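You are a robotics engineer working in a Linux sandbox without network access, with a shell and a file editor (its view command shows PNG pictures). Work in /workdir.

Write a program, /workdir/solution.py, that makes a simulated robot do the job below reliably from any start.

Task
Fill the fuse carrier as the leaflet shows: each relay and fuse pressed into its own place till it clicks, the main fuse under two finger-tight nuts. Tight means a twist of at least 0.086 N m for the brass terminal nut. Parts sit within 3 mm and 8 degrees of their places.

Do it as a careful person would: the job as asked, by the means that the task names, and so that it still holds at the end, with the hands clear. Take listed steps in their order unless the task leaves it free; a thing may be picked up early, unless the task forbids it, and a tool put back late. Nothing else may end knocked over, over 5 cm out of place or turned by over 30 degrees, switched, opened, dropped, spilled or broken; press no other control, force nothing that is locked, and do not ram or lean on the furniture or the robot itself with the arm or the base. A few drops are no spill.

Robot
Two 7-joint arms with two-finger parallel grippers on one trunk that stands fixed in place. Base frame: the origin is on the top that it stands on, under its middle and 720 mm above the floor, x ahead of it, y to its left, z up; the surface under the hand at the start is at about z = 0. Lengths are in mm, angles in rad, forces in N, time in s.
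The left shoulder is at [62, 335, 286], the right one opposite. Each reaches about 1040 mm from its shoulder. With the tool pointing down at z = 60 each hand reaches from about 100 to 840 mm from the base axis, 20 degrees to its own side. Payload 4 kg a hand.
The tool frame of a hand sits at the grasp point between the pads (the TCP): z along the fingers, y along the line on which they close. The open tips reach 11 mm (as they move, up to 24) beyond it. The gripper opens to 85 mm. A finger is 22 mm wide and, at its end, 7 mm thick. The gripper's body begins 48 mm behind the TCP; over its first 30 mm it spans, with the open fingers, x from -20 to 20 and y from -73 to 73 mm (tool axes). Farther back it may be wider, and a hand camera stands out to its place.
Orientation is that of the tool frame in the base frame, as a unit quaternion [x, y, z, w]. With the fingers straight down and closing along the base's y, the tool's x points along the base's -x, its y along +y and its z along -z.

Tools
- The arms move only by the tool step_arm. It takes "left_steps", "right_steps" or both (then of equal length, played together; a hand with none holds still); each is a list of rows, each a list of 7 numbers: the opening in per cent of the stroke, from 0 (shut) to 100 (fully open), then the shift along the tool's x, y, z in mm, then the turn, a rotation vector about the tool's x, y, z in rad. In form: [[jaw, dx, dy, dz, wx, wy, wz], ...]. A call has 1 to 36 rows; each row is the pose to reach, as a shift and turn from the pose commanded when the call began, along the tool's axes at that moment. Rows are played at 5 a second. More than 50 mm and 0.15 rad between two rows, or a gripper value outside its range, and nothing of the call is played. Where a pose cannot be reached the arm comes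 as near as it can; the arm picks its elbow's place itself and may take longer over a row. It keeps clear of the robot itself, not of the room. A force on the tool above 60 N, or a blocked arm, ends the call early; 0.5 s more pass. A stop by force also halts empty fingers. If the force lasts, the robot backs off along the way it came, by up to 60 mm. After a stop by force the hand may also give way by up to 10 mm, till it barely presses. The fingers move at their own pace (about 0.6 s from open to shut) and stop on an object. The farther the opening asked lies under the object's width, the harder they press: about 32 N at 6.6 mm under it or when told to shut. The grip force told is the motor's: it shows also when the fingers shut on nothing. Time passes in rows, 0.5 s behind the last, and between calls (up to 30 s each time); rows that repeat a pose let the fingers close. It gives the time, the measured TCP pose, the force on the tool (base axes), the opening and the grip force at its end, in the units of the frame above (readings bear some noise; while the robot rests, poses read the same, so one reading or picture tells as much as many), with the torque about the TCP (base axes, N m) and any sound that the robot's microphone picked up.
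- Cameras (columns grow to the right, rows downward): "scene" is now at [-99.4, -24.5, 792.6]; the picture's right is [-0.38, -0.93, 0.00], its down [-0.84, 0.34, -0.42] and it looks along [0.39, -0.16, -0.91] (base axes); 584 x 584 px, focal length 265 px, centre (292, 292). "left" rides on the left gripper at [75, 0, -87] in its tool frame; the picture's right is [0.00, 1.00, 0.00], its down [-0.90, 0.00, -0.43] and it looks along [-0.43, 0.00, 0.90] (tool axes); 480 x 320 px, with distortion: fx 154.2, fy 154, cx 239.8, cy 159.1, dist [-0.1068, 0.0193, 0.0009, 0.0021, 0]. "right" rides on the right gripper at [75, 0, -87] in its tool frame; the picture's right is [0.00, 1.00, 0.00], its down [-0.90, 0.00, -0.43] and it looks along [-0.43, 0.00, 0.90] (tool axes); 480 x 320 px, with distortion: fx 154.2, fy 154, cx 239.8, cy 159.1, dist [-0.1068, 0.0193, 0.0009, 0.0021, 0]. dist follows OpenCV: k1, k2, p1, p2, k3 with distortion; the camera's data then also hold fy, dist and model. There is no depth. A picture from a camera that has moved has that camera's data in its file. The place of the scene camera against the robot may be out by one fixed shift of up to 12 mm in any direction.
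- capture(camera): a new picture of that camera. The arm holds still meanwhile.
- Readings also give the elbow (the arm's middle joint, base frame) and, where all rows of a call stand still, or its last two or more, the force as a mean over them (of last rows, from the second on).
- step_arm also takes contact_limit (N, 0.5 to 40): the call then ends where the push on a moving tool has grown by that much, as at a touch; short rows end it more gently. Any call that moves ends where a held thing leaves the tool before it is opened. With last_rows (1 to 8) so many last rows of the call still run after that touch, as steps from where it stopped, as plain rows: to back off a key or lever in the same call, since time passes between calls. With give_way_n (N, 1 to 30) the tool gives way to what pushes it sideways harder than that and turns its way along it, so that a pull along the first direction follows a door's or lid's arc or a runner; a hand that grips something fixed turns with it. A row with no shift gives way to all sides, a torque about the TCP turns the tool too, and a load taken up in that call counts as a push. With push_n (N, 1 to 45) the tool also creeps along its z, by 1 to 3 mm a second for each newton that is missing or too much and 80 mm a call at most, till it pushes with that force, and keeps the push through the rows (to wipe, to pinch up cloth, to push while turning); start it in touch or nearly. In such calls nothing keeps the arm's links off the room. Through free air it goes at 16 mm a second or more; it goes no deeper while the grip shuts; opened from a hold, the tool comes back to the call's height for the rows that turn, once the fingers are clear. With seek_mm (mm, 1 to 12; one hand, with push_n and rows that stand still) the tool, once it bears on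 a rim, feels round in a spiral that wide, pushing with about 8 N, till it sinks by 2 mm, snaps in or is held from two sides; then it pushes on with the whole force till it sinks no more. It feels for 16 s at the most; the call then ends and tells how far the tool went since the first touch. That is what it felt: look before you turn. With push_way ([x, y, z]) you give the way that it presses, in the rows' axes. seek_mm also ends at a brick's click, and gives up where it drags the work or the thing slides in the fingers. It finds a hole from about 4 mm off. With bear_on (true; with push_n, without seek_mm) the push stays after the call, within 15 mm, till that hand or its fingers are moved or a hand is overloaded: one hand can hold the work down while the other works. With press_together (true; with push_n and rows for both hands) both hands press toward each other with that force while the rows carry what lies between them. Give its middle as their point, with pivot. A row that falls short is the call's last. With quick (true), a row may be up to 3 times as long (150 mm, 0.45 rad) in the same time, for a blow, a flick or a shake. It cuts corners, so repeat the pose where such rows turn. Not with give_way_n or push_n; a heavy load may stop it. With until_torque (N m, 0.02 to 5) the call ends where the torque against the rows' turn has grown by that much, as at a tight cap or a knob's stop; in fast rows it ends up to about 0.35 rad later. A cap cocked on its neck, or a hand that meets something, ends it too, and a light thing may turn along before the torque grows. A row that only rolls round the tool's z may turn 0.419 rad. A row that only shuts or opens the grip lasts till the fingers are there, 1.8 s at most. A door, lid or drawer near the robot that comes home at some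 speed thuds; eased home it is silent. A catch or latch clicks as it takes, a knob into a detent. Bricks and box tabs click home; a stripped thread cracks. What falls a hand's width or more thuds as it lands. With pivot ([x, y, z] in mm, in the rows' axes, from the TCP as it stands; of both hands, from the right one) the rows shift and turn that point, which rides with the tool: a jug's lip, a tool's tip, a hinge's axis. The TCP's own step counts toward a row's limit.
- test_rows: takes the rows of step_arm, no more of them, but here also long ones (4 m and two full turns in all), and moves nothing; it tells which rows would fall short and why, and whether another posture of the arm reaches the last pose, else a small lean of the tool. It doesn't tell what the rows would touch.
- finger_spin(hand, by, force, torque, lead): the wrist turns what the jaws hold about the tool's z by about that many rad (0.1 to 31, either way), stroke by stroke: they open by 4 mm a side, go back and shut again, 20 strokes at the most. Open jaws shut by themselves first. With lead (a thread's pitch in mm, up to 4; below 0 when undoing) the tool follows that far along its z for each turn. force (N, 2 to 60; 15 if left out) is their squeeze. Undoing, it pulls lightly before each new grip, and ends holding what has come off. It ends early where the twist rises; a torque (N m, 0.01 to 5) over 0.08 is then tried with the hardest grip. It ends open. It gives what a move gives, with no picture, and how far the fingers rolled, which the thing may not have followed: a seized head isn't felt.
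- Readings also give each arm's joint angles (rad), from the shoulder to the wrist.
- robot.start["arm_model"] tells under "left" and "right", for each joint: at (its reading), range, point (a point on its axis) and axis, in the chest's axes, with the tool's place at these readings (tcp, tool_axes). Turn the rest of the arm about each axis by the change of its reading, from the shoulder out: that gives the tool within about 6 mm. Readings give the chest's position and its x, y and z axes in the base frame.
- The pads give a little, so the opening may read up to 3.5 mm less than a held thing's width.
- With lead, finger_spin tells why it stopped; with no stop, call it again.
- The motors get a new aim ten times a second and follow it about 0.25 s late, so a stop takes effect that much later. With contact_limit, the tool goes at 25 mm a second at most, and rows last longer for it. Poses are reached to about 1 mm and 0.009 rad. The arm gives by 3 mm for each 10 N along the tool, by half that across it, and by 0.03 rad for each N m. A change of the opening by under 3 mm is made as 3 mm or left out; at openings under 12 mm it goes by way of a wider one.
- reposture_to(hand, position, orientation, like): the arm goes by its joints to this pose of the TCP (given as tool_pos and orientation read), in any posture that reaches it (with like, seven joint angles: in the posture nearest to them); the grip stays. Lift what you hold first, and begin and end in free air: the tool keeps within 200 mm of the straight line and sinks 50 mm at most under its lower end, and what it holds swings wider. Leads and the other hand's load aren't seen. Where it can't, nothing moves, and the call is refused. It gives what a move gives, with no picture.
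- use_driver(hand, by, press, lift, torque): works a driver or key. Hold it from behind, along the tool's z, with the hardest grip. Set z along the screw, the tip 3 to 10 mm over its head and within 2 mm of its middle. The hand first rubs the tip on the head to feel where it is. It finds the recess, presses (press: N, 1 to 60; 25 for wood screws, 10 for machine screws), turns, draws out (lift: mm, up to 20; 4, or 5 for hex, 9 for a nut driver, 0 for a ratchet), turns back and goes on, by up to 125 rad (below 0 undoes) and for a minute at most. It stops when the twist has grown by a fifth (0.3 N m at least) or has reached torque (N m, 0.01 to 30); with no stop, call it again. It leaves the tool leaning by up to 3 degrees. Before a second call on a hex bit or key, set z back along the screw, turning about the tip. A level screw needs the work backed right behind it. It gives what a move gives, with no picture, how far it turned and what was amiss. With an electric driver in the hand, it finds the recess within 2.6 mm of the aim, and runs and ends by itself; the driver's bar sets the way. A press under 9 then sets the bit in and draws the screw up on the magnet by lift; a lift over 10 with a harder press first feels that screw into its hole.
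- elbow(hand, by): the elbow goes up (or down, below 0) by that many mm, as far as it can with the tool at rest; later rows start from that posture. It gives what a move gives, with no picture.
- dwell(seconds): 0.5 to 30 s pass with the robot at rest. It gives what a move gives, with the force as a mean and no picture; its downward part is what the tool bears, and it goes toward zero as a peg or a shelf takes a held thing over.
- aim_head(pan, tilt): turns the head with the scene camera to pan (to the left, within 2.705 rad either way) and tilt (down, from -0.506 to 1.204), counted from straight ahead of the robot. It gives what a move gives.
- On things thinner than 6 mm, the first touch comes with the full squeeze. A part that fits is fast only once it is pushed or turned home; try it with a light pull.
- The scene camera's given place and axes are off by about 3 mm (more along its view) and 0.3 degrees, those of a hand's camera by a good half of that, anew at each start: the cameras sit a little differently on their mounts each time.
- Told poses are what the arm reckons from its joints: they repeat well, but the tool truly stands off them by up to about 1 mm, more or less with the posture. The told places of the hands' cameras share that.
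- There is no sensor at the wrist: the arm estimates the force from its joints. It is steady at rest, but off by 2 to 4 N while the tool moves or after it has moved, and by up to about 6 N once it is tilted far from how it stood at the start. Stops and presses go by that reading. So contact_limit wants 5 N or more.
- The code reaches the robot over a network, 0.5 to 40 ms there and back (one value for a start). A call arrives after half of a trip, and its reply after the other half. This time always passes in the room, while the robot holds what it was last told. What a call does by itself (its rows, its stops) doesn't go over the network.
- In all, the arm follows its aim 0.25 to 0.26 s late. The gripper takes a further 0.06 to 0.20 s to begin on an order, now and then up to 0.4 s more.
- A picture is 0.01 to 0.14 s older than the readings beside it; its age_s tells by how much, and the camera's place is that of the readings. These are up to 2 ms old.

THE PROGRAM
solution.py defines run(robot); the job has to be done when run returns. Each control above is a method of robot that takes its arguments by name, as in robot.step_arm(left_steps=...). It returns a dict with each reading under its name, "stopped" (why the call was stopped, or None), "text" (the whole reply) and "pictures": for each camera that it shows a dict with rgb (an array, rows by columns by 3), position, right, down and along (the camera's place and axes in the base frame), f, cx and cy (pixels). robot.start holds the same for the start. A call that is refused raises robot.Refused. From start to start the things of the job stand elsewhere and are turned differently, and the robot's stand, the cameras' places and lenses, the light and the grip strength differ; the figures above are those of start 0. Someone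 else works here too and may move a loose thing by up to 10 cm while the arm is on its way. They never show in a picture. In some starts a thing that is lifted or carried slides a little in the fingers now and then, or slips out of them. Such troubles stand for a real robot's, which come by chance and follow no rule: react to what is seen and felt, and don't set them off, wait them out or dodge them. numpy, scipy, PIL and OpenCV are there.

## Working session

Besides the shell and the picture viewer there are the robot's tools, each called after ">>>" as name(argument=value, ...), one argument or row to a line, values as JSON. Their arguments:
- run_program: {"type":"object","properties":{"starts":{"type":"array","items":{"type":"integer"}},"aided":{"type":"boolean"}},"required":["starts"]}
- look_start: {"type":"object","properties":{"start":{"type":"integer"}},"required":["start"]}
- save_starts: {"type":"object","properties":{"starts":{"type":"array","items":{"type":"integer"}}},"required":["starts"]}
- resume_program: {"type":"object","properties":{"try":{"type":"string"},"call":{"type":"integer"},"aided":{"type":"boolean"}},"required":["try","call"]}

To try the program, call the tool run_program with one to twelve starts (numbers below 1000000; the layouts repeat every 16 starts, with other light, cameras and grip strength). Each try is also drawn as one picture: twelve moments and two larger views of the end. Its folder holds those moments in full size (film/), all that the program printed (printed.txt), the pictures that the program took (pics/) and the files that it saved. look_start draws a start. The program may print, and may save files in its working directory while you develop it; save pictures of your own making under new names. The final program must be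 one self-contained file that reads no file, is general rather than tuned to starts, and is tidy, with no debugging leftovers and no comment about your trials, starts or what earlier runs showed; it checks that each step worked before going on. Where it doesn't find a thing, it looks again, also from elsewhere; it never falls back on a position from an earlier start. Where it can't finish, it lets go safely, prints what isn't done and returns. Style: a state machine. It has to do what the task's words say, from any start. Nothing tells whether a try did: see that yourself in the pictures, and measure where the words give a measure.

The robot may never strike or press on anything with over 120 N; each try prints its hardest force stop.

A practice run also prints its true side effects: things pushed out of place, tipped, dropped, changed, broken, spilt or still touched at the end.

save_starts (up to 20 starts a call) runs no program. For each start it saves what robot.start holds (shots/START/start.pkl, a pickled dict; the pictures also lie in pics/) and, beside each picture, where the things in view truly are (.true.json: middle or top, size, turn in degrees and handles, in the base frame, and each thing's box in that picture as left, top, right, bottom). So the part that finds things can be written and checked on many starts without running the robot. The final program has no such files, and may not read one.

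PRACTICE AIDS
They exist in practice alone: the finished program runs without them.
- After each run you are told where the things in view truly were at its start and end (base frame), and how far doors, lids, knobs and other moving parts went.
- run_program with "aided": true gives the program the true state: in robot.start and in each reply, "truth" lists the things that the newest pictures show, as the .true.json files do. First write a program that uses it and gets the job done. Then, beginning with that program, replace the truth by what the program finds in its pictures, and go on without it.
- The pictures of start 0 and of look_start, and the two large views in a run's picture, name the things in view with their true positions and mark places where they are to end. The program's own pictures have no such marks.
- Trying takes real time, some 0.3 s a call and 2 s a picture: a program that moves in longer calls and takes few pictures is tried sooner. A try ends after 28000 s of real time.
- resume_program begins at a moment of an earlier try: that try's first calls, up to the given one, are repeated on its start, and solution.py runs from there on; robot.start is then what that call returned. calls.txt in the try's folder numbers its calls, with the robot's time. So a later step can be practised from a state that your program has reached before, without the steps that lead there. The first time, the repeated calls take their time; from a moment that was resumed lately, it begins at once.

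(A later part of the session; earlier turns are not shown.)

```bash
cd /workdir && cat dev/build.py dev/many.sh dev/patch.py && wc -l dev/fake.py
```

```text
# usage: build.py [dev [ONLY=...] [TIME_LIMIT=...]]
import glob,sys,re
s=''.join(open(f).read() for f in sorted(glob.glob('/workdir/src/*.py')))
if len(sys.argv)>1:
    job=open('/workdir/src/60_job.py').read()
    states=sorted(set(re.findall(r'self\.(\w+)\b(?!\()',job))&set(re.findall(r'    def (\w+)\(self\):',job))-{'holder'})
    s+='\nONLY=None; TIME_LIMIT=4000; STATES=%r\n'%' '.join(states)+'\n'.join(sys.argv[2:])+'\n'+open('/workdir/dev/patch.py').read()
open('/workdir/solution.py','w').write(s); compile(s,'solution.py','exec'); print(len(s.split('\n')),'lines')
#!/bin/bash
# usage: many.sh script starts...
sc=$1; shift; export OMP_NUM_THREADS=1
printf '%s\n' "$@" | xargs -P2 -I{} sh -c "timeout 500 python3 /workdir/dev/$sc.py {} > /workdir/tmp/f{}.txt 2>&1"
for s in "$@"; do echo "== $s"; grep -v '^layout' /workdir/tmp/f$s.txt | sed -E 's/(find ){3,}/find* /g; s/ (fuse )?for \([^)]*\)//' | cut -c1-200 | uniq | head -${N:-9}; done


# ================================================================ development logging
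import pickle, time, traceback
np.set_printoptions(precision=1, suppress=True, linewidth=220)
LOG = open('log.txt', 'w', buffering=1); DUMP = open('looks.pkl', 'wb')
class G: job = None; truth = []; n = 0; state = ''; calls = 0
def clock(): return G.job.rig.readings.get('clock', 0) if G.job else 0
def log(*a): print('%6.1f' % clock(), *a, file=LOG)
def plain_thing(t): return (t.kind.name, t.colour, t.frame.copy(), t.merit, t.blur, t.examined)
def nearest_truth(p):
    if not G.truth: return None
    return min(G.truth, key=lambda t: np.linalg.norm(np.array(t['centre']) - p))
def versus(thing):
    t = nearest_truth(thing.middle); f = thing.frame
    s = '%s m%.2f at %s z%s' % (thing.name, thing.merit, thing.middle, f[:3, 2].round(2).tolist())
    if t:
        e = thing.middle - t['centre']; ok = t['name'].startswith(thing.name) or thing.kind is MAIN and 'main' in t['name'] or thing.kind is NUT and 'nut' in t['name']
        s += ' | %s err %s yaw %s tilt %s%s' % ('' if ok else t['name'], e, t['yaw'], t['tilt'], '' if ok and np.linalg.norm(e) < 5 else ' WRONG')
    return s
_call = Rig.call
def call(self, name, **kw):
    G.calls += 1
    try: _call(self, name, **kw)
    except Trouble as e: log('   refused', name, e); raise
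    hand = kw.get('hand') or ('left' if 'left_steps' in kw else 'right'); r = self.readings
    extra = [x for x in r['text'].split('\n') if not x.startswith(('clock', 'left_', 'right_', 'chest', 'head', 'right joints', 'left joints'))]
    opts = {k: v for k, v in kw.items() if k in ('contact_limit', 'push_n', 'seek_mm', 'by', 'until_torque')}
    log('    #%d' % G.calls, name[:6], hand[0], len(kw.get(hand + '_steps', ())), opts or '', np.array(r[hand + '_tool_pos']), 'gap', r[hand + '_finger_gap'],
        'F', np.array(r[hand + '_wrist_force']), 'j7 %.2f' % r[hand + '_joint angles'][6], *extra)
Rig.call = call
def picture(self):
    G.calls += 1
    r = self.rig.robot.capture(camera=self.hand); G.truth = r.get('truth') or []; p = r['pictures'][self.hand]; room = self.rig.room
    rec = dict(n=G.n, call=G.calls, hand=self.hand, state=G.state, step=G.job.step, truth=G.truth, picture={**p, 'rgb': cv2.imencode('.png', p['rgb'])[1]},
               readings={k: v for k, v in self.rig.readings.items() if k not in ('pictures', 'truth')},
               arms=[(a.mount_error, a.top_colour, a.load and plain_thing(a.load), a.grip) for a in self.rig.arms],
               room=(room.bench, room.carrier, room.leaflet, room.rack, [plain_thing(t) for t in room.loose], list(room.fitted)),
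               thing=G.job.thing and plain_thing(G.job.thing))
    pickle.dump(rec, DUMP); DUMP.flush(); log('    #%d' % G.calls, 'look', G.n, self.hand); G.n += 1
    return p
Arm.picture = picture
_stock = take_stock
def take_stock(view, room):
    before = list(room.loose); _stock(view, room)
    for t in before:
        if t not in room.loose: log('  - gone', t.name, t.middle)
    for t in room.loose:
        if t not in before: log('  + new', versus(t))
_examine = examine
def examine(views, thing, room):
    t = _examine(views, thing, room); log('  examine', thing.name, thing.middle, '->', t and versus(t)); return t
_mg = Job.measure_grip
def measure_grip(self, views):
    arm = self.holder; g0 = arm.grip.copy(); _mg(self, views); d = arm.grip[:3, 3] - g0[:3, 3]
    log('  grip moved', d, 'turned', np.degrees(turn_of(arm.grip[:3, :3] @ g0[:3, :3].T)), versus(self.thing), 'x%s' % self.thing.frame[:3, 0].round(2).tolist())
Job.measure_grip = measure_grip
_fit = fit_carrier
def fit_carrier(views, sightings, carrier, a, b):
    c, m = _fit(views, sightings, carrier, a, b); t = [t for t in G.truth if 'carrier' in t['name']]
    log('  carrier', [len(p) for p, _ in sightings], c[:3, 3], 'yaw %.2f' % np.degrees(turn_of(c[:3, :3])[2]), 'mount', m[:3, 3], np.degrees(turn_of(m[:3, :3])), t and (t[0]['centre'], t[0]['yaw']))
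    return c, m
def wrap_state(name):
    f = getattr(Job, name)
    def g(self):
        G.state = name; h = self.holder
        log('STATE', name, self.title(self.step) if name in ('find', 'done', 'give_up') else '', 'step', self.step, h.hand if h else '', 'cpu %.0f' % time.process_time())
        if name == 'line_up' or name == 'carry': log('  grasp w %.1f' % self.grasp.width, 'tip', apply(inverse(h.grip), Z * tip_reach(self.grasp.width)), 'z', inverse(h.grip)[:3, 2].round(2).tolist(), 'y', inverse(h.grip)[:3, 1].round(2).tolist(), self.grasp.rough)
        if clock() > TIME_LIMIT and name not in ('report', 'finish'): return self.report
        try: return f(self)
        except Trouble as e: log('TROUBLE', e); raise
    setattr(Job, name, g)
for _n in STATES.split(): wrap_state(_n)
def run(robot):
    G.job = Job(robot)
    if ONLY: G.job.to_do = list(ONLY); G.job.rounds = 5
    try: G.job.run()
    except Exception: log(traceback.format_exc()); print(traceback.format_exc()[-600:])
    log('END cpu %.0f' % time.process_time(), 'rss', __import__('resource').getrusage(0).ru_maxrss // 1000)
138 dev/fake.py
```

```bash
cd /workdir && cat dev/fake.py
```

```text
# kinematic stand-in for the robot: checks planning and state logic (vision replaced by truth)
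exec(open('/workdir/dev/ld.py').read())
import sys,copy
S=int(sys.argv[1]); VERB='-v' in sys.argv; rng=np.random.default_rng(S)
rig0,st0=rig_of(S%16); R0=rig0.room
def all_truth(s):
    out={}
    for cam in ('scene','left','right'):
        for t in truth_of(s,cam): out[(t['name'],tuple(t['centre']))]=t
    return list(out.values())
R0.carrier=pose((*R0.carrier[:2,3],42))
if S>=16:
    c=np.array([rng.uniform(175,285),rng.uniform(-270,135),42]); sh=c-R0.carrier[:3,3]
    R0.carrier=pose(c); R0.leaflet=pose((c[0]+rng.uniform(190,250),c[1]+rng.uniform(-50,250),0)); R0.bench=np.array([[-50,min(c[1]-620,-520)],[c[0]+460,max(c[1]+620,520)]])
R0.rack=moved(R0.carrier,(-18,-273,-24))
TRUE=[]
if S<16:
    for t in all_truth(S):
        k,c=true_kind(t['name'])
        if k: TRUE.append(Thing(k,c,true_frame(t)))
need=[(k,c) for k,c,_,_ in LEAFLET]
for t in TRUE: need.remove(t.sort)
def penetrates(t,others,m):
    pts=np.vstack([s.corners() for s in t.solids()]+[t.middle[None]])
    return Bulk(others).distance(pts).min()<m
for k,c in need:
    while True:
        up=k.rests[0]; f=pose((*(R0.carrier[:2,3]+rng.uniform((-200,-450),(200,450))),-(k.corners@up).min()),turn(Z*rng.uniform(0,7))@turn_onto(up,Z))
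        t=Thing(k,c,f)
        if f[0,3]>85 and np.hypot(*f[:2,3])<640 and not penetrates(t,R0.fixtures(),6) and not penetrates(t,[s for x in TRUE for s in x.solids()],28) and not(apply(inverse(R0.leaflet),f[:3,3])[0]>-25 and abs(apply(inverse(R0.leaflet),f[:3,3])[1])<250): break
    TRUE.append(t)
find_bench=lambda v:R0.bench; find_carrier=lambda v,b:R0.carrier; find_leaflet=lambda v,r:R0.leaflet; find_rack=lambda v,c:R0.rack
openings_in=lambda v,c,r:(np.zeros((20,3))+500,None); fit_carrier=lambda *a:(R0.carrier,np.eye(4))
Tints=lambda *a:None
def noisy(t,n):
    x=Thing(t.kind,t.colour,twisted(moved(t.frame,rng.normal(0,n,3)*(1,1,0.3)),Z*rng.normal(0,0.04*n)),0.9); x.true=t; return x
def take_stock(view,room):
    for t in TRUE:
        if not getattr(t,'held',None) and not getattr(t,'home',0) and sees_well(view,t.middle) and view.shows(t.middle+Z*3,view.bare|view.wood) and not any(getattr(x,'true',None) is t for x in room.loose):
            x=noisy(t,1.2); x.blur=view.scale(t.middle); room.loose.append(x)
def examine(views,thing,room):
    t=min(TRUE,key=lambda t:np.linalg.norm(t.middle-thing.middle))
    return noisy(t,0.4) if any(v.shows(t.middle) for v in views) else print('HIDDEN',t.name,t.middle,[(v.eye,v.project(t.middle),v.shows(t.middle)) for v in views],[save('hid',grid([v.free*255*np.ones((3,1,1)) for v in views],1).transpose(1,2,0)) for _ in ()])
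def held_frame(views,thing,tool): return moved(thing.true.frame,rng.normal(0,0.4,3))
right_way_round=lambda v,t:t.frame
class Fake:
    class Refused(Exception): pass
    def __init__(s):
        s.start=dict(st0); s.r=dict(st0); s.A={a.hand:a for a in rig0.arms}; s.cmd={h:a.tool for h,a in s.A.items()}; s.t=0; s.warned=set()
        for h,a in s.A.items(): s.setq(h,a.joints)
        s.start=dict(s.r)
    def setq(s,h,q):
        _,_,p,r=s.A[h].chain.forward(q); T=pose(p[0],r[0])
        s.r.update({h+'_joint angles':list(q),h+'_tool_pos':list(p[0]),h+'_orientation':list(Rotation.from_matrix(r[0]).as_quat())}); rig0.readings=s.r
        for t in TRUE:
            if getattr(t,'held',None) and t.held[0][0]==h: t.frame=T@t.held[0][1]
    def audit(s,h,what):
        a=s.A[h]; free=[x for t in TRUE if not getattr(t,'held',None) and np.linalg.norm(t.middle-a.tool[:3,3])>(45 if what!='repo' else 0) for x in t.solids()]
        B=Bulk(R0.bounds()+R0.fixtures()+free); O=Bulk(a.other.solids())
        for tag,v in (('hand-room',hand_clearance(a.tool,a.gap,B)+ (0.0 if what!='repo' else -2)),('hand-other',hand_clearance(a.tool,a.gap,O)),('links',a.clearance(a.joints,Bulk(B.solids+O.solids),LINKS)[0]+3)):
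            if v<=0 and not(JOB.step in (1,2) and what!='repo' and 70<a.tool[2,3]<88 and hand_clearance(moved(a.tool,Z*8),a.gap,B)>0) and (tag,JOB.step,what) not in s.warned: s.warned.add((tag,JOB.step,what)); print('  !! %s %s %s %.1f step %s at'%(h,what,tag,v,JOB.step),a.tool[:3,3])
    def out(s,stopped=None,text=''): s.r.update(stopped=stopped,text=text); return dict(s.r)
    def reposture_to(s,hand,position,orientation,like):
        q0=np.array(s.r[hand+'_joint angles']); n=int(np.abs(q0-like).max()/0.08)+2; s.t+=np.abs(q0-like).max()/0.4+1
        for q in np.linspace(q0,like,n): s.setq(hand,q); s.audit(hand,'repo')
        s.cmd[hand]=s.A[hand].tool; return s.out()
    def goto(s,h,T):
        a=s.A[h]; q=a.joints; Q=a.chain.postures(T,q[0]+np.linspace(-.2,.2,21))
        if len(Q):
            d=np.linalg.norm(Q-q,axis=1)
            if d.min()<0.9: s.setq(h,Q[d.argmin()]); return True
        print('  !! unreachable',h,T[:3,3],JOB.step); return False
    def grip(s,h,gap):
        a=s.A[h]; T=a.tool
        if gap<5 and s.r.get(h+'_stud'): return
        s.r[h+'_stud']=False
        for t in sorted(TRUE,key=lambda t:not getattr(t,'held',None)):
            t.held=getattr(t,'held',[]); mine=[x for x in t.held if x[0]==h]
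            if mine:
                if gap>a.gap:
                    t.held=[(o,inverse(s.A[o].tool)@t.frame) for o,_ in t.held if o!=h]
                    if not t.held:
                        t.home=t.middle[2]>35
                        if not t.home:
                            up=max(np.vstack([np.eye(3),-np.eye(3)]),key=lambda u:t.frame[2,:3]@u); Rr=turn_onto(t.frame[:3,:3]@up,Z)@t.frame[:3,:3]
                            t.frame=pose((*t.middle[:2],-(t.kind.corners@up).min()),Rr)
                    break
                return
            elif gap<5 and np.linalg.norm(t.middle-apply(T,Z*20))<35:
                if getattr(t,'home',0):
                    if t.kind is NUT: gap=14.5 if T[2,3]<79.5 else 13; t.frame[2,3]=max(55,T[2,3]-25); s.r[h+'_finger_gap']=gap; s.r[h+'_stud']=True; break
                    continue
                sh=np.linspace(0,1,12)[:,None,None,None]; L=apply(inverse(T),np.vstack([(c[:,None]+sh*(c-c[:,None])).reshape(-1,3) for c in [x.corners() for x in t.solids()]]))
                L=L[(np.abs(L[:,0])<11)&(L[:,2]<24)&(np.abs(L[:,1])<a.gap/2+1)]
                if not len(L): continue
                gap=np.ptp(L[:,1])
                g=inverse(T)@t.frame; ax=np.abs(g[1,:3]).argmax()
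                if t.kind is not NUT and abs(g[1,ax])>0.97 and abs(gap-(t.kind.high-t.kind.low)[ax])<5: gap=(t.kind.high-t.kind.low)[ax]
                t.held=t.held+[(h,g)]; break
        s.r[h+'_finger_gap']=gap
    def step_arm(s,left_steps=None,right_steps=None,contact_limit=None,push_n=None,seek_mm=None,push_way=None,quick=None):
        h='left' if left_steps else 'right'; rows=left_steps or right_steps; assert len(rows)<=36,len(rows); base=s.cmd[h]; s.t+=len(rows)*0.2+0.5
        held=next((t for t in TRUE if getattr(t,'held',None) and t.held[0][0]==h),None)
        if push_n:
            T=moved(base,Z*(42+held.kind.seat-held.middle[2])); s.goto(h,T); s.cmd[h]=T; s.t+=5
            err=apart(held.frame,R0.place(JOB.step))
            if err[0]>3: print('  !! seated off',err)
            return s.out('sank','heard: snap')
        for row in rows:
            T=base@pose(row[1:4],turn(row[4:])); s.grip(h,row[0]*0.85)
            if not s.goto(h,T): break
            s.cmd[h]=T; s.audit(h,'step')
            if contact_limit and held and held.middle[2]<42+held.kind.seat+(1 if held.kind is MAIN else 9.8 if held.kind is NUT else held.kind.entry-1) and held.middle[2]>35 and np.linalg.norm(held.middle[:2]-R0.place(JOB.step)[:2,3])<5: return s.out('touch')
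            if contact_limit==5 and T[2,3]<81.5: return s.out('touch')
        return s.out()
    def finger_spin(s,hand,by,lead,torque):
        s.grip(hand,23); s.t+=6; T0=s.cmd[hand]
        for a in np.linspace(0,by,8): T=rolled_by(moved(T0,-Z*a/6.28*lead),a); s.goto(hand,T); s.cmd[hand]=T; s.audit(hand,'spin')
        for t in TRUE:
            if t.kind is NUT and getattr(t,'home',0): t.frame[2,3]=55
        return s.out('twist' if lead<1 else None,'fingers rolled: %.2f'%(by if lead>1 else 0))
    def capture(s,camera):
        if camera=='scene': return st0
        C=s.A[camera].tool@CAMERA_MOUNT; p=dict(st0['pictures'][camera]); s.t+=2
        p.update(position=C[:3,3],right=C[:3,0],down=C[:3,1],along=C[:3,2]); return {'pictures':{camera:p}}
    def aim_head(s,pan,tilt): return s.out()
F=Fake(); JOB=Job(F); seq=[]; last=[0,time.process_time()]
def wrapstate(n):
    f=getattr(Job,n)
    def g(self):
        if n=='next_step':
            if VERB or any(x in seq for x in('park','recover','give_up')): print(' ',self.step,self.title(self.step),' '.join(seq),'sim %.0f cpu %.1f'%(F.t-last[0],time.process_time()-last[1]))
            seq.clear(); last[:]=F.t,time.process_time()
        else: seq.append(n+('(%s)'%self.holder.hand[0] if n=='carry' else ''))
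        return f(self)
    setattr(Job,n,g)
for n in 'survey calibrate next_step find inspect pick carry hand_over park line_up tighten recover give_up finish'.split(): wrapstate(n)
print('layout',S,R0.carrier[:2,3]); JOB.run(); print('  sim %.0f cpu %.0f'%(F.t,time.process_time()),__import__('resource').getrusage(0).ru_maxrss//1000)
```

```bash
cd /workdir && sed -i 's/^def held_frame(views,thing,tool):/def held_frame(views,thing,tool,gap):/' dev/fake.py && python3 dev/build.py dev TIME_LIMIT=3200 && cat dev/ld.py | head -30 && N=12 dev/many.sh fake 5 7
```

```text
2454 lines
import glob,pickle,time,json
def src(*pre): return ''.join(open(f).read() for f in sorted(glob.glob('/workdir/src/*.py')) if not pre or f.split('/')[-1][:2] in pre)
exec(compile(src(),'/workdir/tmp/all.py','exec')); open('/workdir/tmp/all.py','w').write(src())
np.set_printoptions(precision=1,suppress=True,linewidth=190)
def save(n,im): cv2.imwrite('/workdir/tmp/'+n+'.png',np.clip(im,0,255).astype(np.uint8)[:,:,::-1])
def grid(ims,n):
    ims=list(ims)
    while len(ims)%n: ims.append(np.zeros_like(ims[0]))
    return np.vstack([np.hstack(ims[i:i+n]) for i in range(0,len(ims),n)])

exec(open('/workdir/dev/tr.py').read())
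def start_of(s): return pickle.load(open(f'/workdir/shots/{s}/start.pkl','rb'))
def truth_of(s,cam): return json.load(open(f'/workdir/shots/{s}/pics/000_{cam}.true.json'))['things']
class FR:
    def __init__(s,st): s.start=st
def rig_of(s):
    st=start_of(s); rig=Rig(FR(st)); v=rig.view(st['pictures']['scene']); room=rig.room
    room.bench=find_bench(v); room.carrier=find_carrier(v,room.bench)
    room.leaflet=find_leaflet(v,room); room.rack=find_rack([v],room.carrier); return rig,st
def tinted(v,room):
    v.expect(room); g=(greenness(v.rgb)>0.06)&(v.bare>0); v.tints=Tints(v,np.median(v.rgb[g],axis=0)); return v
def outline(im,v,kind,frame,k=1,off=(0,0),col=(255,255,255)):
    for s in kind.solids:
        p=((v.project(apply(frame,s.corners()))+0.5-off)*k-0.5)*4
        cv2.polylines(im,[cv2.convexHull(p.round().astype(np.int32))],True,col,1,cv2.LINE_AA,2)
def crop(v,kind,frame,label='',n=60,k=4,gain=0.7):
    c=v.project(frame[:3,3]).round().astype(int)-n//2
    im=patch(v.rgb,c,np.array((n,n))); im=cv2.resize(255*(im/255)**gain,None,fx=k,fy=k,interpolation=cv2.INTER_CUBIC).clip(0,255).astype(np.uint8)
    outline(im,v,kind,frame,k,c); cv2.putText(im,label,(2,12),0,.42,(255,255,0),1,cv2.LINE_AA); return im
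== 5
Traceback (most recent call last):
  File "/workdir/dev/fake.py", line 138, in <module>
    print('layout',S,R0.carrier[:2,3]); JOB.run(); print('  sim %.0f cpu %.0f'%(F.t,time.process_time()),__import__('resource').getrusage(0).ru_maxrss//1000)
                                        ~~~~~~~^^
  File "/workdir/tmp/all.py", line 2001, in run
    state = state()
  File "/workdir/dev/fake.py", line 135, in g
    return f(self)
  File "/workdir/tmp/all.py", line 2067, in calibrate
    self.search.note(self.rig.view_as_at(*picture))
    ~~~~~~~~~~~~~~~~^^^^^^^^^^^^^^^^^^^^^^^^^^^^^^^
  File "/workdir/tmp/all.py", line 1947, in note
== 7
Traceback (most recent call last):
  File "/workdir/dev/fake.py", line 138, in <module>
    print('layout',S,R0.carrier[:2,3]); JOB.run(); print('  sim %.0f cpu %.0f'%(F.t,time.process_time()),__import__('resource').getrusage(0).ru_maxrss//1000)
                                        ~~~~~~~^^
  File "/workdir/tmp/all.py", line 2001, in run
    state = state()
  File "/workdir/dev/fake.py", line 135, in g
    return f(self)
  File "/workdir/tmp/all.py", line 2067, in calibrate
    self.search.note(self.rig.view_as_at(*picture))
    ~~~~~~~~~~~~~~~~^^^^^^^^^^^^^^^^^^^^^^^^^^^^^^^
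  File "/workdir/tmp/all.py", line 1947, in note
```

```bash
cd /workdir && tail -8 tmp/f5.txt && cat src/55_search.py src/30_view.py
```

```text
    ~~~~~~~~~~~~~~~~^^^^^^^^^^^^^^^^^^^^^^^^^^^^^^^
  File "/workdir/tmp/all.py", line 1947, in note
    take_stock(view, self.room)
    ~~~~~~~~~~^^^^^^^^^^^^^^^^^
  File "/workdir/dev/fake.py", line 39, in take_stock
    if not getattr(t,'held',None) and not getattr(t,'home',0) and sees_well(view,t.middle) and view.shows(t.middle+Z*3,view.bare|view.wood) and not any(getattr(x,'true',None) is t for x in room.loose):
                                                                                                                                 ^^^^^^^^^
AttributeError: 'View' object has no attribute 'wood'
# ---------------------------------------------------------------- searching the bench

class Search:
    """How likely each place on the bench still is to hold a part that hasn't been seen."""

    def __init__(self, room):
        self.room = room
        self.places = level_grid(pose(Z * 5), np.arange(0, room.bench[1, 0], 20), np.arange(*room.bench[:, 1], 20))
        x, y, _ = np.moveaxis(apply(inverse(room.leaflet), self.places), -1, 0)
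        self.open = ((x < -10) | (np.abs(y) > 240)) & (Bulk(POST + room.columns).distance(self.places) > 10)
        x, y, _ = np.moveaxis(self.places - room.carrier[:3, 3], -1, 0)
        self.usual = (soft_box(x, 290, 30) * soft_box(y, 470, 30) + 0.02) * self.open
        self.doubt = self.usual.copy()

    def around(self, point, spread):
        return np.exp(-0.5 * ((self.places - point)[..., :2] ** 2).sum(axis=-1) / spread ** 2)

    def note(self, view):
        """Takes in what a view shows."""
        take_stock(view, self.room)
        raised = Bulk(self.room.furniture()).distance(self.places) < 4
        seen = sees_well(view, self.places) & (raised | view.shows(self.places, view.bare))
        self.doubt *= np.where(seen, 0.05 + 0.35 * ramp(view.scale(self.places), 1.6, 2.9), 1)

    def miss(self, point, weight=1.0):
        """Notes that a part has gone from a place."""
        near = self.open * (self.around(point, 60) + 0.2 * self.around(point, 160))
        self.doubt += weight * (near + 0.01 * self.usual)

    def target(self):
        """The place to look at next, and from how far."""
        weight = cv2.GaussianBlur(self.doubt, (0, 0), 3.5) * self.open
        place = self.places[np.unravel_index(weight.argmax(), weight.shape)]
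        self.doubt *= 1 - 0.6 * self.around(place, 70)
        return place + 20 * Z, 190 + 90 * float(ramp(weight.max(), 0.1, 0.4))


# ---------------------------------------------------------------- pictures

class View:
    """One picture with the place of its camera."""

    def __init__(self, picture, mount_error=np.eye(4)):
        axes = np.array([picture["right"], picture["down"], picture["along"]], float).T
        self.told = pose(picture["position"], Rotation.from_matrix(axes).as_matrix())
        self.camera = self.told @ mount_error
        self.rgb = picture["rgb"].astype(np.float32)
        self.focal = np.array([picture["f"], picture.get("fy", picture["f"])], float)
        self.centre = np.array([picture["cx"], picture["cy"]], float)
        self.distortion = np.array(picture.get("dist", np.zeros(5)), float)
        self.free = np.ones(self.rgb.shape[:2], np.uint8)     # not hidden by the robot
        self.bare = self.free.copy()                          # nothing but the bench's top is expected
        self.rack = np.zeros_like(self.free)                  # the wooden rack is expected
        self.rack_top = self.rack.copy()                      # and surely its top
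        self.tints = None

    @property
    def eye(self):
        return self.camera[:3, 3]

    def project(self, points, camera=None):
        camera = self.camera if camera is None else camera
        local = (np.asarray(points, float) - camera[:3, 3]) @ camera[:3, :3]
        depth = np.maximum(local[..., 2], 1e-3)
        x, y = np.clip(local[..., 0] / depth, -4, 4), np.clip(local[..., 1] / depth, -4, 4)
        k1, k2, p1, p2, k3 = self.distortion
        r2 = x * x + y * y
        gain = 1 + r2 * (k1 + r2 * (k2 + r2 * k3))
        return self.centre + self.focal * np.stack([x * gain + 2 * p1 * x * y + p2 * (r2 + 2 * x * x),
                                                    y * gain + p1 * (r2 + 2 * y * y) + 2 * p2 * x * y], axis=-1)

    def hit(self, pixels, height):
        """Where the rays of pixels meet a level plane."""
        lens = np.array([[self.focal[0], 0, self.centre[0]], [0, self.focal[1], self.centre[1]], [0, 0, 1]])
        pixels = np.asarray(pixels, float)
        flat = cv2.undistortPointsIter(pixels.reshape(-1, 1, 2), lens, self.distortion, None, None, (3, 30, 1e-6))
        rays = np.c_[flat[:, 0], np.ones(len(flat))] @ self.camera[:3, :3].T
        points = self.eye + rays * ((height - self.eye[2]) / np.minimum(rays[:, 2:], -1e-3))
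        return points.reshape(pixels.shape[:-1] + (3,))

    def scale(self, point):
        """Millimetres to a pixel at a point."""
        return np.linalg.norm(point - self.eye, axis=-1) / self.focal[0]

    def slant(self, point):
        """The angle from straight down at which a point is seen."""
        return np.arccos((self.eye[2] - point[..., 2]) / np.linalg.norm(self.eye - point, axis=-1))

    def sample(self, image, points, smooth=cv2.INTER_LINEAR):
        """An image's values at a two-dimensional array of points in space."""
        pixels = self.project(points).astype(np.float32)
        return cv2.remap(image, pixels[..., 0], pixels[..., 1], smooth)

    def shows(self, points, mask=None):
        """Which points lie in the picture and aren't hidden."""
        points = np.asarray(points, float)
        pixels = self.project(points).round().astype(int)
        inside = ((pixels >= 0) & (pixels < self.free.shape[::-1])).all(axis=-1)
        inside &= (points - self.eye) @ self.camera[:3, 2] > 8
        pixels[~inside] = 0
        return inside & ((self.free if mask is None else mask)[pixels[..., 1], pixels[..., 0]] > 0)

    def cover(self, solids, margin):
        """The mask of the pixels that some solids take up."""
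        mask = np.zeros_like(self.free)
        for solid in solids:
            corners = solid.corners(margin)
            low, high = np.split(corners, 2)
            cuts = np.linspace(0, 1, math.ceil(solid.half[2] / 25) + 2)[:, None, None]
            rings = low + cuts * (high - low)
            rings = rings[:, :, None] + np.arange(6)[:, None] / 6 * (np.roll(rings, 1, axis=1) - rings)[:, :, None]
            rings = rings.reshape(len(cuts), -1, 3)
            ahead = (rings - self.eye) @ self.camera[:3, 2] > 8
            pixels = np.clip(self.project(rings), -3000, 3000).round().astype(np.int32)
            for i in range(len(cuts) - 1):
                outline = pixels[i:i + 2][ahead[i:i + 2]]
                if len(outline) > 2:
                    cv2.fillConvexPoly(mask, cv2.convexHull(outline), 1)
        return mask

    def expect(self, room, behind):
        """Notes where the bare top should show; behind are further solids that hide it, but no part."""
        height, width = self.free.shape
        pixels = np.stack(np.meshgrid(np.arange(2, width, 4), np.arange(2, height, 4)), axis=-1)
        on_top = room.on_bench(self.hit(pixels, 0), 8).astype(np.uint8)
        self.bare = cv2.resize(on_top, (width, height), interpolation=cv2.INTER_NEAREST)
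        self.bare &= self.free & (1 - self.cover(room.furniture() + room.fitted_solids() + behind, 2.5))
        if room.rack is not None:
            self.rack = self.cover(placed([RACK], room.rack), 4)
            self.rack_top = self.cover([block(0, 0, *RACK.half[:2] - 6, 0, 0).placed(room.rack)], 0) & self.free
            self.rack_top &= 1 - self.cover(placed([HOUSING], room.carrier) + room.fitted_solids() + behind, 2.5)


def level_grid(frame, xs, ys):
    """Points of a frame's xy plane; rows go with x, columns with y."""
    x, y = np.meshgrid(xs, ys, indexing="ij")
    return apply(frame, np.stack([x, y, np.zeros_like(x)], axis=-1))


def soft_box(offsets, half, blur):
    return 0.5 * (np.tanh((offsets + half) / blur) - np.tanh((offsets - half) / blur))


def ramp(values, low, high):
    return np.clip((values - low) / (high - low), 0, 1)


def greenness(rgb):
    return (rgb[..., 1] - np.maximum(rgb[..., 0], rgb[..., 2])) / (rgb[..., 1] + 8)


def climb(score, start, steps, rounds):
    """Pattern search for the greatest score; the steps are halved once in each round."""
    best, steps = np.array(start, float), np.array(steps, float)
    top = score(best)
    for _ in range(rounds):
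        for _ in range(12):
            before = top
            for step in np.diag(steps):
                for trial in (best + step, best - step):
                    value = score(trial)
                    if value > top:
                        best, top = trial, value
                        break
            if top == before:
                break
        steps /= 2
    return best, top
```

```bash
cd /workdir && cat src/40_parts.py
```

```text
# ---------------------------------------------------------------- finding the parts

# Colours as shares of red, green and blue, after the picture is balanced on the bench's top.
TOP_TONE = np.array([0.787, 1.0, 0.796], np.float32)
SHARES = {"red": (0.68, 0.17, 0.15), "orange": (0.595, 0.305, 0.1), "brass": (0.485, 0.375, 0.14),
          "yellow": (0.495, 0.41, 0.095), "green": (0.195, 0.555, 0.25), "blue": (0.14, 0.28, 0.58),
          "pink": (0.425, 0.262, 0.313)}
PLAIN = ("black", "grey")


def hue_and_strength(shares):
    """Polar coordinates of colours about a point between grey and the top's green."""
    shares = np.asarray(shares, np.float32)
    red, green, blue = np.moveaxis(shares - np.float32((0.322, 0.354, 0.324)), -1, 0)
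    a, b = (2 * red - green - blue) / math.sqrt(6), (green - blue) / math.sqrt(2)
    return np.arctan2(b, a), np.hypot(a, b)


class Tints:
    """What each pixel of a view says for and against the parts' materials."""

    def __init__(self, view, top_colour):
        tone = view.rgb * (TOP_TONE / top_colour)
        soft = cv2.GaussianBlur(tone, (0, 0), 0.6) + 0.03
        shares = soft / soft.sum(axis=2, keepdims=True)
        self.hue, self.strength = hue_and_strength(shares)
        green, light = shares[..., 1] - 1 / 3, tone.mean(axis=2)
        weight = ((np.abs(green - 0.05) < 0.028) & (self.strength < 0.09) & (light > 0.4) & (view.bare > 0))

        def nearby(values, usual):
            sums = [cv2.GaussianBlur(cv2.resize(image, None, fx=0.25, fy=0.25, interpolation=cv2.INTER_AREA), (0, 0), 4)
                    for image in (values * weight, weight.astype(np.float32))]
            return cv2.resize((sums[0] + 0.01 * usual) / (sums[1] + 0.01), light.shape[::-1])

        self.light = light / nearby(light, TOP_TONE.mean())
        self.whiteness = tone.min(axis=2)
        self.vivid = ramp(self.strength, 0.06, 0.12)
        green = green / nearby(green, 0.052)
        self.glaring_green = ramp(green * np.minimum(self.light, 1.6), 1.5, 2.0) * ramp(green, 1.0, 1.3)
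        self.top = (ramp(green, 0.25, 0.75) * ramp(self.light, 0.25, 0.45) * ramp(self.light, 1.7, 1.3)
                    * ramp(self.strength, 0.17, 0.1) * (1 - self.glaring_green))
        self.free, self.bare = view.free.astype(np.float32), (view.bare | view.rack_top).astype(np.float32)
        wooden = self.hue[(view.rack > 0) & (np.abs(self.hue - 0.46) < 0.15) & (self.strength > 0.1)]
        wooden = ramp(np.abs(self.hue - (np.median(wooden) if len(wooden) > 200 else 0.46)), 0.12, 0.06)
        self.wood = view.rack * np.where(view.rack_top, wooden * ramp(self.strength, 0.36, 0.3),
                                         np.maximum(wooden, ramp(self.strength, 0.22, 0.16)))
        root = cv2.GaussianBlur(np.sqrt(tone + 0.02), (0, 0), 0.5)
        self.slopes = [cv2.Sobel(root, -1, *way, ksize=1) / 2 for way in ((1, 0), (0, 1))]
        self.cache = {}

    def own(self, colour):
        """How surely each pixel has a colour."""
        if colour in PLAIN:
            return (1 - self.top) * (1 - self.vivid) * self.bare
        off = np.abs(wrap(self.hue - hue_and_strength(SHARES[colour])[0]))
        own = ramp(off, 0.36, 0.2) * self.vivid
        if colour == "green":
            own = np.maximum(own * ramp(self.strength, 0.1, 0.17), ramp(off, 0.6, 0.4) * self.glaring_green)
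        if colour in ("orange", "brass", "yellow"):
            own *= 1 - self.wood
        if colour == "blue":
            own *= np.maximum(self.bare, ramp(self.strength, 0.17, 0.22))
        return own * self.free

    def evidence(self, colour):
        """Two channels from -1 to 1: for a body of a colour, and for metal or white."""
        if colour not in self.cache:
            own, pale = self.own(colour), (1 - self.top) * (1 - self.vivid)
            other = 0.3 * self.free * (self.vivid if colour in PLAIN else 1)
            against = self.top * self.free
            if colour == "brass":
                own = np.maximum(own, 0.8 * pale * ramp(self.light, 1.2, 1.6) * self.bare)
            body = own - (1 - own) * np.maximum(against, other)
            metal = 0.7 * (pale * self.bare - np.maximum(against, self.vivid * self.free) * (1 - pale))
            self.cache[colour] = np.dstack([body, metal]).astype(np.float32)
        return self.cache[colour]


PAINTS = {"body": (255, 0), "print": (255, 0), "metal": (0, 255), "cap": (0, 255), "hole": (0, 0)}


@functools.lru_cache(maxsize=None)
def paint_list(kind):
    solids = kind.solids + kind.marks
    corners = [solid.corners() for solid in solids]
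    return solids, np.vstack(corners), np.cumsum([0] + [len(c) for c in corners])


def paint(view, kind, frame):
    """How a part would show: its cover of the pixels by body and by metal, and where that patch begins."""
    solids, corners, ends = paint_list(kind)
    pixels = view.project(apply(frame, corners))
    low = np.floor(pixels.min(axis=0)).astype(int) - 1
    width, height = np.minimum(np.ceil(pixels.max(axis=0)).astype(int) + 2 - low, 200)
    fine = np.round(((pixels - low + 0.5) * 4 - 0.5) * 4).astype(np.int32)
    canvas = np.zeros((4 * height, 4 * width, 2), np.uint8)
    eye = (view.eye - frame[:3, 3]) @ frame[:3, :3]

    def layer(i):
        """The body lies at 0; what sticks out of a face is before or behind it as that face is seen or not."""
        centre = solids[i].frame[:3, 3]
        if i == 0:
            return 0
        axis = np.abs((centre - solids[0].frame[:3, 3]) / (solids[0].half + solids[0].radius)).argmax()
        outward = np.sign(centre[axis] - solids[0].frame[axis, 3])
        before = outward * (eye[axis] - solids[0].frame[axis, 3]) > solids[0].half[axis] + solids[0].radius * (axis < 2)
        return i if before else i - len(solids)

    for i in sorted(range(len(solids)), key=layer):
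        cv2.fillConvexPoly(canvas, cv2.convexHull(fine[ends[i]:ends[i + 1]]), PAINTS[solids[i].material], shift=2)
    return cv2.resize(canvas, (width, height), interpolation=cv2.INTER_AREA).astype(np.float32) / 255, low


def patch(image, low, shape):
    """A piece of an image, with zeros beyond its border."""
    out = np.zeros(tuple(shape[:2]) + image.shape[2:], np.float32)
    x0, y0 = np.maximum(low, 0)
    x1, y1 = np.minimum(low + shape[1::-1], image.shape[1::-1])
    if x1 > x0 and y1 > y0:
        out[y0 - low[1]:y1 - low[1], x0 - low[0]:x1 - low[0]] = image[y0:y1, x0:x1]
    return out


def support(views, kind, colour, frame):
    """The evidence for a part in a frame, and the most that the views could give, both in pixels."""
    total = most = 0.0
    for view in views:
        cover, low = paint(view, kind, frame)
        total += float((cover * patch(view.tints.evidence(colour), low, cover.shape)).sum())
        most += float((cover[..., 0] * patch(view.tints.free, low, cover.shape)).sum()
                      + 0.4 * (cover[..., 1] * patch(view.tints.bare, low, cover.shape)).sum())
    return total, most


@functools.lru_cache(maxsize=None)
def edge_list(kind):
    """Points on a part's edges, with the edges' directions and the normals of the faces that meet there."""
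    rows = []
    for solid in kind.solids + kind.marks:
        centre, half = solid.frame[:3, 3], solid.half
        if solid.radius:
            for out, side in itertools.product(spins(np.arange(18) * math.pi / 9, 2)[:, 0], (Z, -Z)):
                inward = -1 if solid.material == "hole" else 1
                rows.append((centre + solid.radius * out + half * side, np.cross(Z, out), inward * out, side))
            continue
        for axis, one, two in itertools.product(range(3), (1, -1), (1, -1)):
            along, a, b = np.roll(np.eye(3), -axis, axis=0) * [[1], [one], [two]]
            count = int(half[axis] / (1.3 if half.min() > 2 else 2.2))
            rows += [(centre + half * (a + b + along * (2 * k + 1 - count) / count), along, a, b) for k in range(count)]
    return np.array(rows).transpose(1, 0, 2)


def edge_gauge(views, kind, frame):
    """A function that tells, for frames near a given one, how sharply the views show a part's edges (0 to 1)."""
    points, ways, ones, twos = edge_list(kind)
    body, probes = Bulk(kind.solids), []
    for view in views:
        sight = apply(inverse(frame), view.eye) - points
        sight /= np.linalg.norm(sight, axis=1, keepdims=True)
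        seen = np.maximum((sight * ones).sum(axis=1), (sight * twos).sum(axis=1)) > 0.03
        seen &= (body.distance(points + np.array([1, 3, 6, 10, 15, 22])[:, None, None] * sight) > 0).all(axis=0)
        seen &= view.shows(apply(frame, points))
        run = view.project(apply(frame, points + ways)) - view.project(apply(frame, points))
        if seen.any():
            probes.append((view, points[seen], (run / (np.linalg.norm(run, axis=1, keepdims=True) + 0.05))[seen]))

    def sharpness(trial):
        values = []
        for view, local, run in probes:
            across, down = (view.sample(slope, apply(trial, local)[None], cv2.INTER_CUBIC)[0] for slope in view.tints.slopes)
            step = np.linalg.norm(across * run[:, 1:] - down * run[:, :1], axis=1)
            values.append(step / (step + 0.12))
        return float(np.concatenate(values).mean()) if values else 0.0

    return sharpness


@functools.lru_cache(maxsize=None)
def relay_print():
    """The stripe and the "12 V" on a relay's top at a pixel to the millimetre; rows go with x, columns with y."""
    canvas = np.zeros((280, 260), np.uint8)
    for stroke in ([(213, 190), (196, 200), (196, 140)], [(98, 200), (72, 140), (46, 200)],
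                   [(170, 188), (160, 199), (143, 199), (136, 182), (169, 142), (132, 142)]):
        cv2.polylines(canvas, [np.array(stroke)], False, 255, 13)
    cv2.rectangle(canvas, (17, 27), (243, 76), 255, -1)
    return cv2.GaussianBlur(cv2.resize(canvas, (26, 28), interpolation=cv2.INTER_AREA).astype(np.float32), (0, 0), 0.8)


def print_match(views, kind, frame):
    """The views' votes for the print on a relay's top, each 0.2 at the most; a bare face votes against it."""
    top, votes = frame @ pose(Z * RELAY.high[2]), 0.0
    points = level_grid(top, np.arange(-16.5, 17), np.arange(-15.5, 16))
    for view in views if kind is RELAY else ():
        seen = view.shows(points)
        sight = ramp(unit(view.eye - top[:3, 3]) @ top[:3, 2] / view.scale(top[:3, 3]), 0.2, 0.55)
        if sight > 0 and seen[3:-3, 3:-3].mean() > 0.65:
            white = view.sample(view.tints.whiteness, points)
            white = np.log(cv2.GaussianBlur(np.where(seen, white, np.median(white[seen])), (0, 0), 0.6) + 0.05)
            stripe, text = (cv2.matchTemplate(white[a:b + 6, 1:-1], relay_print()[a:b, 1:-1], cv2.TM_CCOEFF_NORMED).max()
                            for a, b in ((1, 10), (12, 23)))
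            votes += 0.2 * sight * np.clip((min(stripe - 0.1, text) - 0.4) / 0.3, -0.6, 1)
    return votes


def gauge(views, thing, frame):
    """A function that rates frames near a given one by a part's edges and colours."""
    sharpness, size = edge_gauge(views, thing.kind, frame), max(support(views, *thing.sort, thing.frame)[1], 1)
    return lambda trial: sharpness(trial) + 0.25 * support(views, *thing.sort, trial)[0] / size


def turns_of(thing):
    """The frames in which a part's body takes up about the same room as now; the present one comes first."""
    core, size = pose((thing.kind.low + thing.kind.high) / 2), thing.kind.high - thing.kind.low
    rotations = sorted(Rotation.create_group("O").as_matrix().round(), key=np.trace, reverse=True)
    return [thing.frame @ core @ pose(rotation=rotation) @ inverse(core) for rotation in rotations
            if np.abs(np.abs(rotation) @ size - size).max() < 2.5]


def best_turn(views, thing, frames):
    """Of frames that fit a part's body alike, the one that pins, cap and print bear out; in doubt the first."""
    def rate(frame):
        habit = 0.02 * (frame[:3, 2] @ frames[0][:3, 2] > 0.9) + 0.02 * (frame is frames[0])
        return gauge(views, thing, frame)(frame) + print_match(views, thing.kind, frame) + habit

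    return max(frames, key=rate)


def resting_frames(kind, ground):
    """The turns in which a part may lie on a level top, each with its height and the index of that way to lie."""
    for index, up in enumerate(kind.rests):
        rotation = turn_onto(up, Z)
        height = -(kind.corners @ up).min()
        if ground == RACK_HEIGHT and kind is BLADE and up[2] > 0:
            height = kind.seat
        half_turn = abs(up[2]) > 0.5 or kind is MAIN
        yaws = [0] if kind is NUT and half_turn else np.arange(12 if half_turn else 24) * math.pi / 12
        for yaw in yaws:
            yield index, pose(Z * (ground + height), turn(Z * yaw) @ rotation)


def ground_under(view, pixel, room):
    """Where the ray of a pixel meets the top that it shows."""
    for frame, half in room.tops():
        point = view.hit(pixel, frame[2, 3] + 6)
        if (np.abs(apply(inverse(frame), point)[:2]) < half - 3).all():
            return frame[2, 3]
    return 0.0


def guesses(view, pixel, ground, sort):
    """The best frame of a sort of part near a pixel for each way that it may lie, with its evidence."""
    kind, colour = sort
    evidence, best = view.tints.evidence(colour), {}
    for index, frame in resting_frames(kind, ground):
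        core = apply(frame, (kind.low + kind.high) / 2)
        centre = view.hit(pixel, core[2])
        frame = moved(frame, centre - core)
        cover, low = paint(view, kind, frame)
        play = math.ceil(7 / view.scale(centre))
        field = patch(evidence, low - play, np.add(cover.shape[:2], 2 * play))
        match = cv2.matchTemplate(field, cover, cv2.TM_CCORR)
        if match.max() > best.get(index, (0,))[0]:
            shift = np.array(np.unravel_index(match.argmax(), match.shape)[::-1]) - play
            best[index] = (match.max(), moved(frame, view.hit(pixel + shift, core[2]) - centre))
    return [(value * (0.9 if index else 1), index, frame) for index, (value, frame) in best.items()]


def settled(views, sort, frame):
    """Refines the frame of a part that lies flat, by its colours."""
    def frame_at(v):
        return twisted(moved(frame, (v[0], v[1], 0)), Z * v[2])

    return frame_at(climb(lambda v: support(views, *sort, frame_at(v))[0], np.zeros(3), (1.5, 1.5, 0.1), 2)[0])


def sharpen(views, thing, props):
    """Refines a lying part's frame by its edges and rates it. Near one of the props it may lean or lie higher."""
    kind, frame = thing.kind, thing.frame
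    if kind is RELAY:
        frame = best_turn(views, thing, [other for other in turns_of(thing) if (other[2, 2] > 0.7) == (frame[2, 2] > 0.7)])
    ground, rating = apply(frame, kind.corners)[:, 2].min(), gauge(views, thing, frame)
    ray = thing.middle - np.mean([view.eye for view in views], axis=0)

    def frame_at(v):
        x, y, yaw, lift, *lean = np.pad(v, (0, 6 - len(v)))
        trial = twisted(twisted(moved(frame, (x, y, 0)), Z * yaw), (*lean, 0))
        return moved(trial, ray / ray[2] * (ground + abs(lift) - apply(trial, kind.corners)[:, 2].min()))

    def score(v):
        stray = 0.005 * abs(v[3]) + 0.04 * math.hypot(*v[4:]) if len(v) > 3 else 0
        return rating(frame_at(v)) - stray

    best = climb(score, np.zeros(3), (0.8, 0.8, 0.06), 3)[0]
    if props.distance(apply(frame, kind.corners)).min() < 4:
        leans = itertools.product((0, 0.25, -0.25, 0.5, -0.5), repeat=2)
        starts = [(*best, 0, *lean) for lean in leans] + [(*best, lift, 0, 0) for lift in (6, 12, 18)]
        best = max((climb(score, start, (0.8, 0.8, 0.06, 1.5, 0.1, 0.1), 3) for start in
                    sorted(starts, key=score)[-2:]), key=lambda result: result[1])[0]
    thing.frame = frame_at(best)
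    return score(best) + print_match(views, kind, thing.frame)


def colours_of(view, blob):
    """The colours that a blob of pixels may have, each with a weight."""
    tints = view.tints
    strength = tints.strength[blob]
    if np.median(tints.vivid[blob]) < 0.5:
        light = np.median(tints.light[blob])
        return {"black": ramp(light, 1.1, 0.7) ** 0.5, "grey": ramp(light, 0.55, 0.95) ** 0.5}
    sound = strength >= np.percentile(strength, 60)
    hue = np.angle((strength * np.exp(1j * tints.hue[blob]))[sound].sum())
    return {colour: 1 - (wrap(hue - hue_and_strength(shares)[0]) / 0.55) ** 2 for colour, shares in SHARES.items()}


def identify(views, blob, room):
    """The parts and ways to lie that a blob of the first view may show, the best first."""
    view = views[0]
    depth = cv2.distanceTransform(blob.astype(np.uint8), cv2.DIST_L2, 3)
    pixel = np.array(ndimage.center_of_mass(np.maximum(depth - 0.6 * depth.max(), 0))[::-1])
    weights, ground = colours_of(view, blob), ground_under(view, pixel, room)
    sorts = [sort for sort in room.wanted() if weights.get(sort[1], 0) > 0.5]
    ranked = sorted(((value * weights[sort[1]], index, sort, frame) for sort in sorts
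                     for value, index, frame in guesses(view, pixel, ground, sort)), key=lambda guess: -guess[0])
    things = []
    for rough, index, sort, frame in ranked[:3 + len(views)]:
        if rough > 0.65 * ranked[0][0]:
            frame = settled(views, sort, frame)
            total, most = support(views, *sort, frame)
            things.append(Thing(*sort, frame, total / max(most, 1)))
            things[-1].weight = total * weights[sort[1]] * (0.9 if index else 1)
    things.sort(key=lambda thing: -thing.weight)
    for thing in things:
        thing.others, thing.blur = sorts, view.scale(thing.middle)
    return things if things and things[0].merit > 0.4 else []


def blobs_in(view, room):
    """Masks of the patches that may be loose parts, the most vivid colours first, each with its place."""
    tints = view.tints
    clear = 1 - view.cover(room.fitted_solids() + placed(STUDS, room.carrier) + placed([SHEET], room.leaflet), 2.5)
    for colours, least in ((("green",), 70), (("blue",), 70), (("red", "pink"), 70), (("yellow", "brass"), 60),
                           (("orange",), 70), (("black",), 380)):
        mask = (np.max([tints.own(colour) for colour in colours], axis=0) > 0.5) & (clear > 0)
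        mask = cv2.morphologyEx(mask.astype(np.uint8), cv2.MORPH_CLOSE, np.ones((3, 3), np.uint8))
        count, labels, stats, centres = cv2.connectedComponentsWithStats(mask)
        for i in np.nonzero(stats[1:, 4] > 8)[0] + 1:
            place = view.hit(centres[i], 6)
            if room.on_bench(place, 0) and least < stats[i, 4] * view.scale(place) ** 2 < 9000:
                yield labels == i, place


def sees_well(view, places, mask=None):
    """Which places on the bench a view shows from above, near enough and with their surroundings."""
    around = np.asarray(places)[..., None, :] + [(14, 0, 0), (-14, 0, 0), (0, 14, 0), (0, -14, 0)]
    return (view.slant(places) < 0.9) & (view.scale(places) < 2.9) & view.shows(around, mask).all(axis=-1)


def take_stock(view, room):
    """Brings the list of loose parts up to date with a view."""
    taken = np.zeros_like(view.free)
    for thing in list(room.loose):
        total, most = support([view], *thing.sort, thing.frame)
        if sees_well(view, thing.middle, view.bare) and (total < 0.2 * most or view.scale(thing.middle) < 0.7 * thing.blur):
            room.loose.remove(thing)
        else:
            taken |= view.cover(thing.solids(), 4)
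    for blob, place in blobs_in(view, room):
        for _ in range(2):
            rest = blob & (taken == 0)
            if rest.sum() < 0.35 * blob.sum() or not sees_well(view, place):
                break
            found = identify([view], rest, room)
            if not found:
                break
            room.loose.append(found[0])
            taken |= view.cover(found[0].solids(), 4)


def examine(views, thing, room):
    """What two near views show at the place of a loose part, or None."""
    for view, second in (views, views[::-1]):
        others = view.cover([solid for other in room.loose if other is not thing for solid in other.solids()], 0)
        near = view.cover([disc(*thing.middle[:2], 22, thing.middle[2] - 8, thing.middle[2] + 14)], 0) > others
        blobs = [blob & (others == 0) for blob, _ in blobs_in(view, room) if (blob & near).sum() > 0.25 * blob.sum()]
        for blob in sorted(blobs, key=lambda blob: -(view.tints.own(thing.colour) * blob * near).sum())[:2]:
            found = identify([view, second], blob, room)
            if found:
                props, most = Bulk(room.solids(but=thing)[1:]), found[0].weight
                return max((one for one in found if one.weight > 0.7 * most),
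                           key=lambda one: sharpen(views, one, props) + 0.6 * one.weight / most)
    return None


def held_frame(views, thing, tool, gap):
    """Where a held part sits. It is taken to be where it was, unless the views clearly show otherwise.

    It may lie another way round, or have slid and swung between the pads. One view can't tell a slide along its ray.
    """
    size = thing.kind.high - thing.kind.low
    turns = [frame for frame in turns_of(thing) if abs(np.abs(tool[:3, 1] @ frame[:3, :3]) @ size - gap) < 1]
    frame = best_turn(views, thing, turns) if turns and thing.kind not in (MAIN, NUT) else thing.frame
    rating, pivot = gauge(views, thing, frame), apply(tool, Z * (tip_reach(gap) - 5))
    ways = tool[:3, ::2].T if len(views) > 1 else np.array([unit(np.cross(tool[:3, 1], thing.middle - views[0].eye))])

    def frame_at(v):
        swing = turn(tool[:3, 1] * v[0] / 25)
        return pose(pivot + swing @ (frame[:3, 3] - pivot) + np.array(v[1:]) @ ways, swing @ frame[:3, :3])

    def score(v):
        return rating(frame_at(v)) - 0.003 * np.linalg.norm(v)

    steps = np.ones(len(ways) + 1)
    starts = sorted(itertools.product((0, -5, 5, -10, 10), *[(0, -2.5, 2.5, -5, 5)] * len(ways)), key=score)[-3:]
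    best, top = max((climb(score, start, steps, 3) for start in starts), key=lambda result: result[1])
    unmoved = max(map(score, itertools.product((0, -1.2, 1.2), repeat=len(steps))))
    return frame_at(best) if top > unmoved + 0.03 else frame
```

```bash
cd /workdir && sed -i 's/view.bare|view.wood/view.bare|view.rack/' dev/fake.py && N=14 dev/many.sh fake 5 7
```

```text
== 5
  4 grey relay find inspect pick carry(l) park inspect pick carry(r) hand_over carry(l) line_up sim 104 cpu 10.4
pink cartridge: the left arm finds no free way
  7 pink cartridge find inspect pick carry(r) hand_over recover carry(r) hand_over carry(l) line_up sim 73 cpu 7.3
  11 yellow blade find inspect pick carry(r) park inspect pick carry(r) hand_over carry(l) line_up sim 107 cpu 11.9
  !! right repo hand-room -2.5 step 14 at [ 124.7 -429.5   97.5]
  14 yellow blade find inspect pick carry(r) park inspect pick carry(r) hand_over carry(r) hand_over carry(l) line_up sim 131 cpu 7.0
The carrier is filled.
  sim 1654 cpu 90 306
== 7
  !! right step hand-room 0.0 step 1 at [ 108.7 -405.9   99.5]
  !! right repo hand-room -0.1 step 1 at [ 110.6 -405.8   99.4]
  1 brass nut find inspect pick carry(r) park inspect pick carry(l) line_up tighten sim 222 cpu 7.1
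  !! left repo hand-room -1.0 step 2 at [ 190.1 -322.5  163.6]
green blade: there is no room to take it
  10 green blade find inspect pick recover find inspect pick carry(r) hand_over carry(l) line_up sim 103 cpu 8.7
  15 blue blade find inspect pick carry(r) park inspect pick carry(r) hand_over carry(r) hand_over carry(l) line_up sim 128 cpu 6.0
green blade: there is no room to take it
  !! left repo hand-room -0.7 step 16 at [  91.  -208.4  129.4]
green blade: there is no room to take it
  !! left step hand-room -0.0 step 16 at [  91.4 -208.3  129.4]
green blade: there is no room to take it
  16 green blade find inspect pick recover find inspect pick recover find inspect pick recover find inspect pick recover find inspect pick recover find inspect pick recover find inspect pick recover f
green blade: there is no room to take it
```

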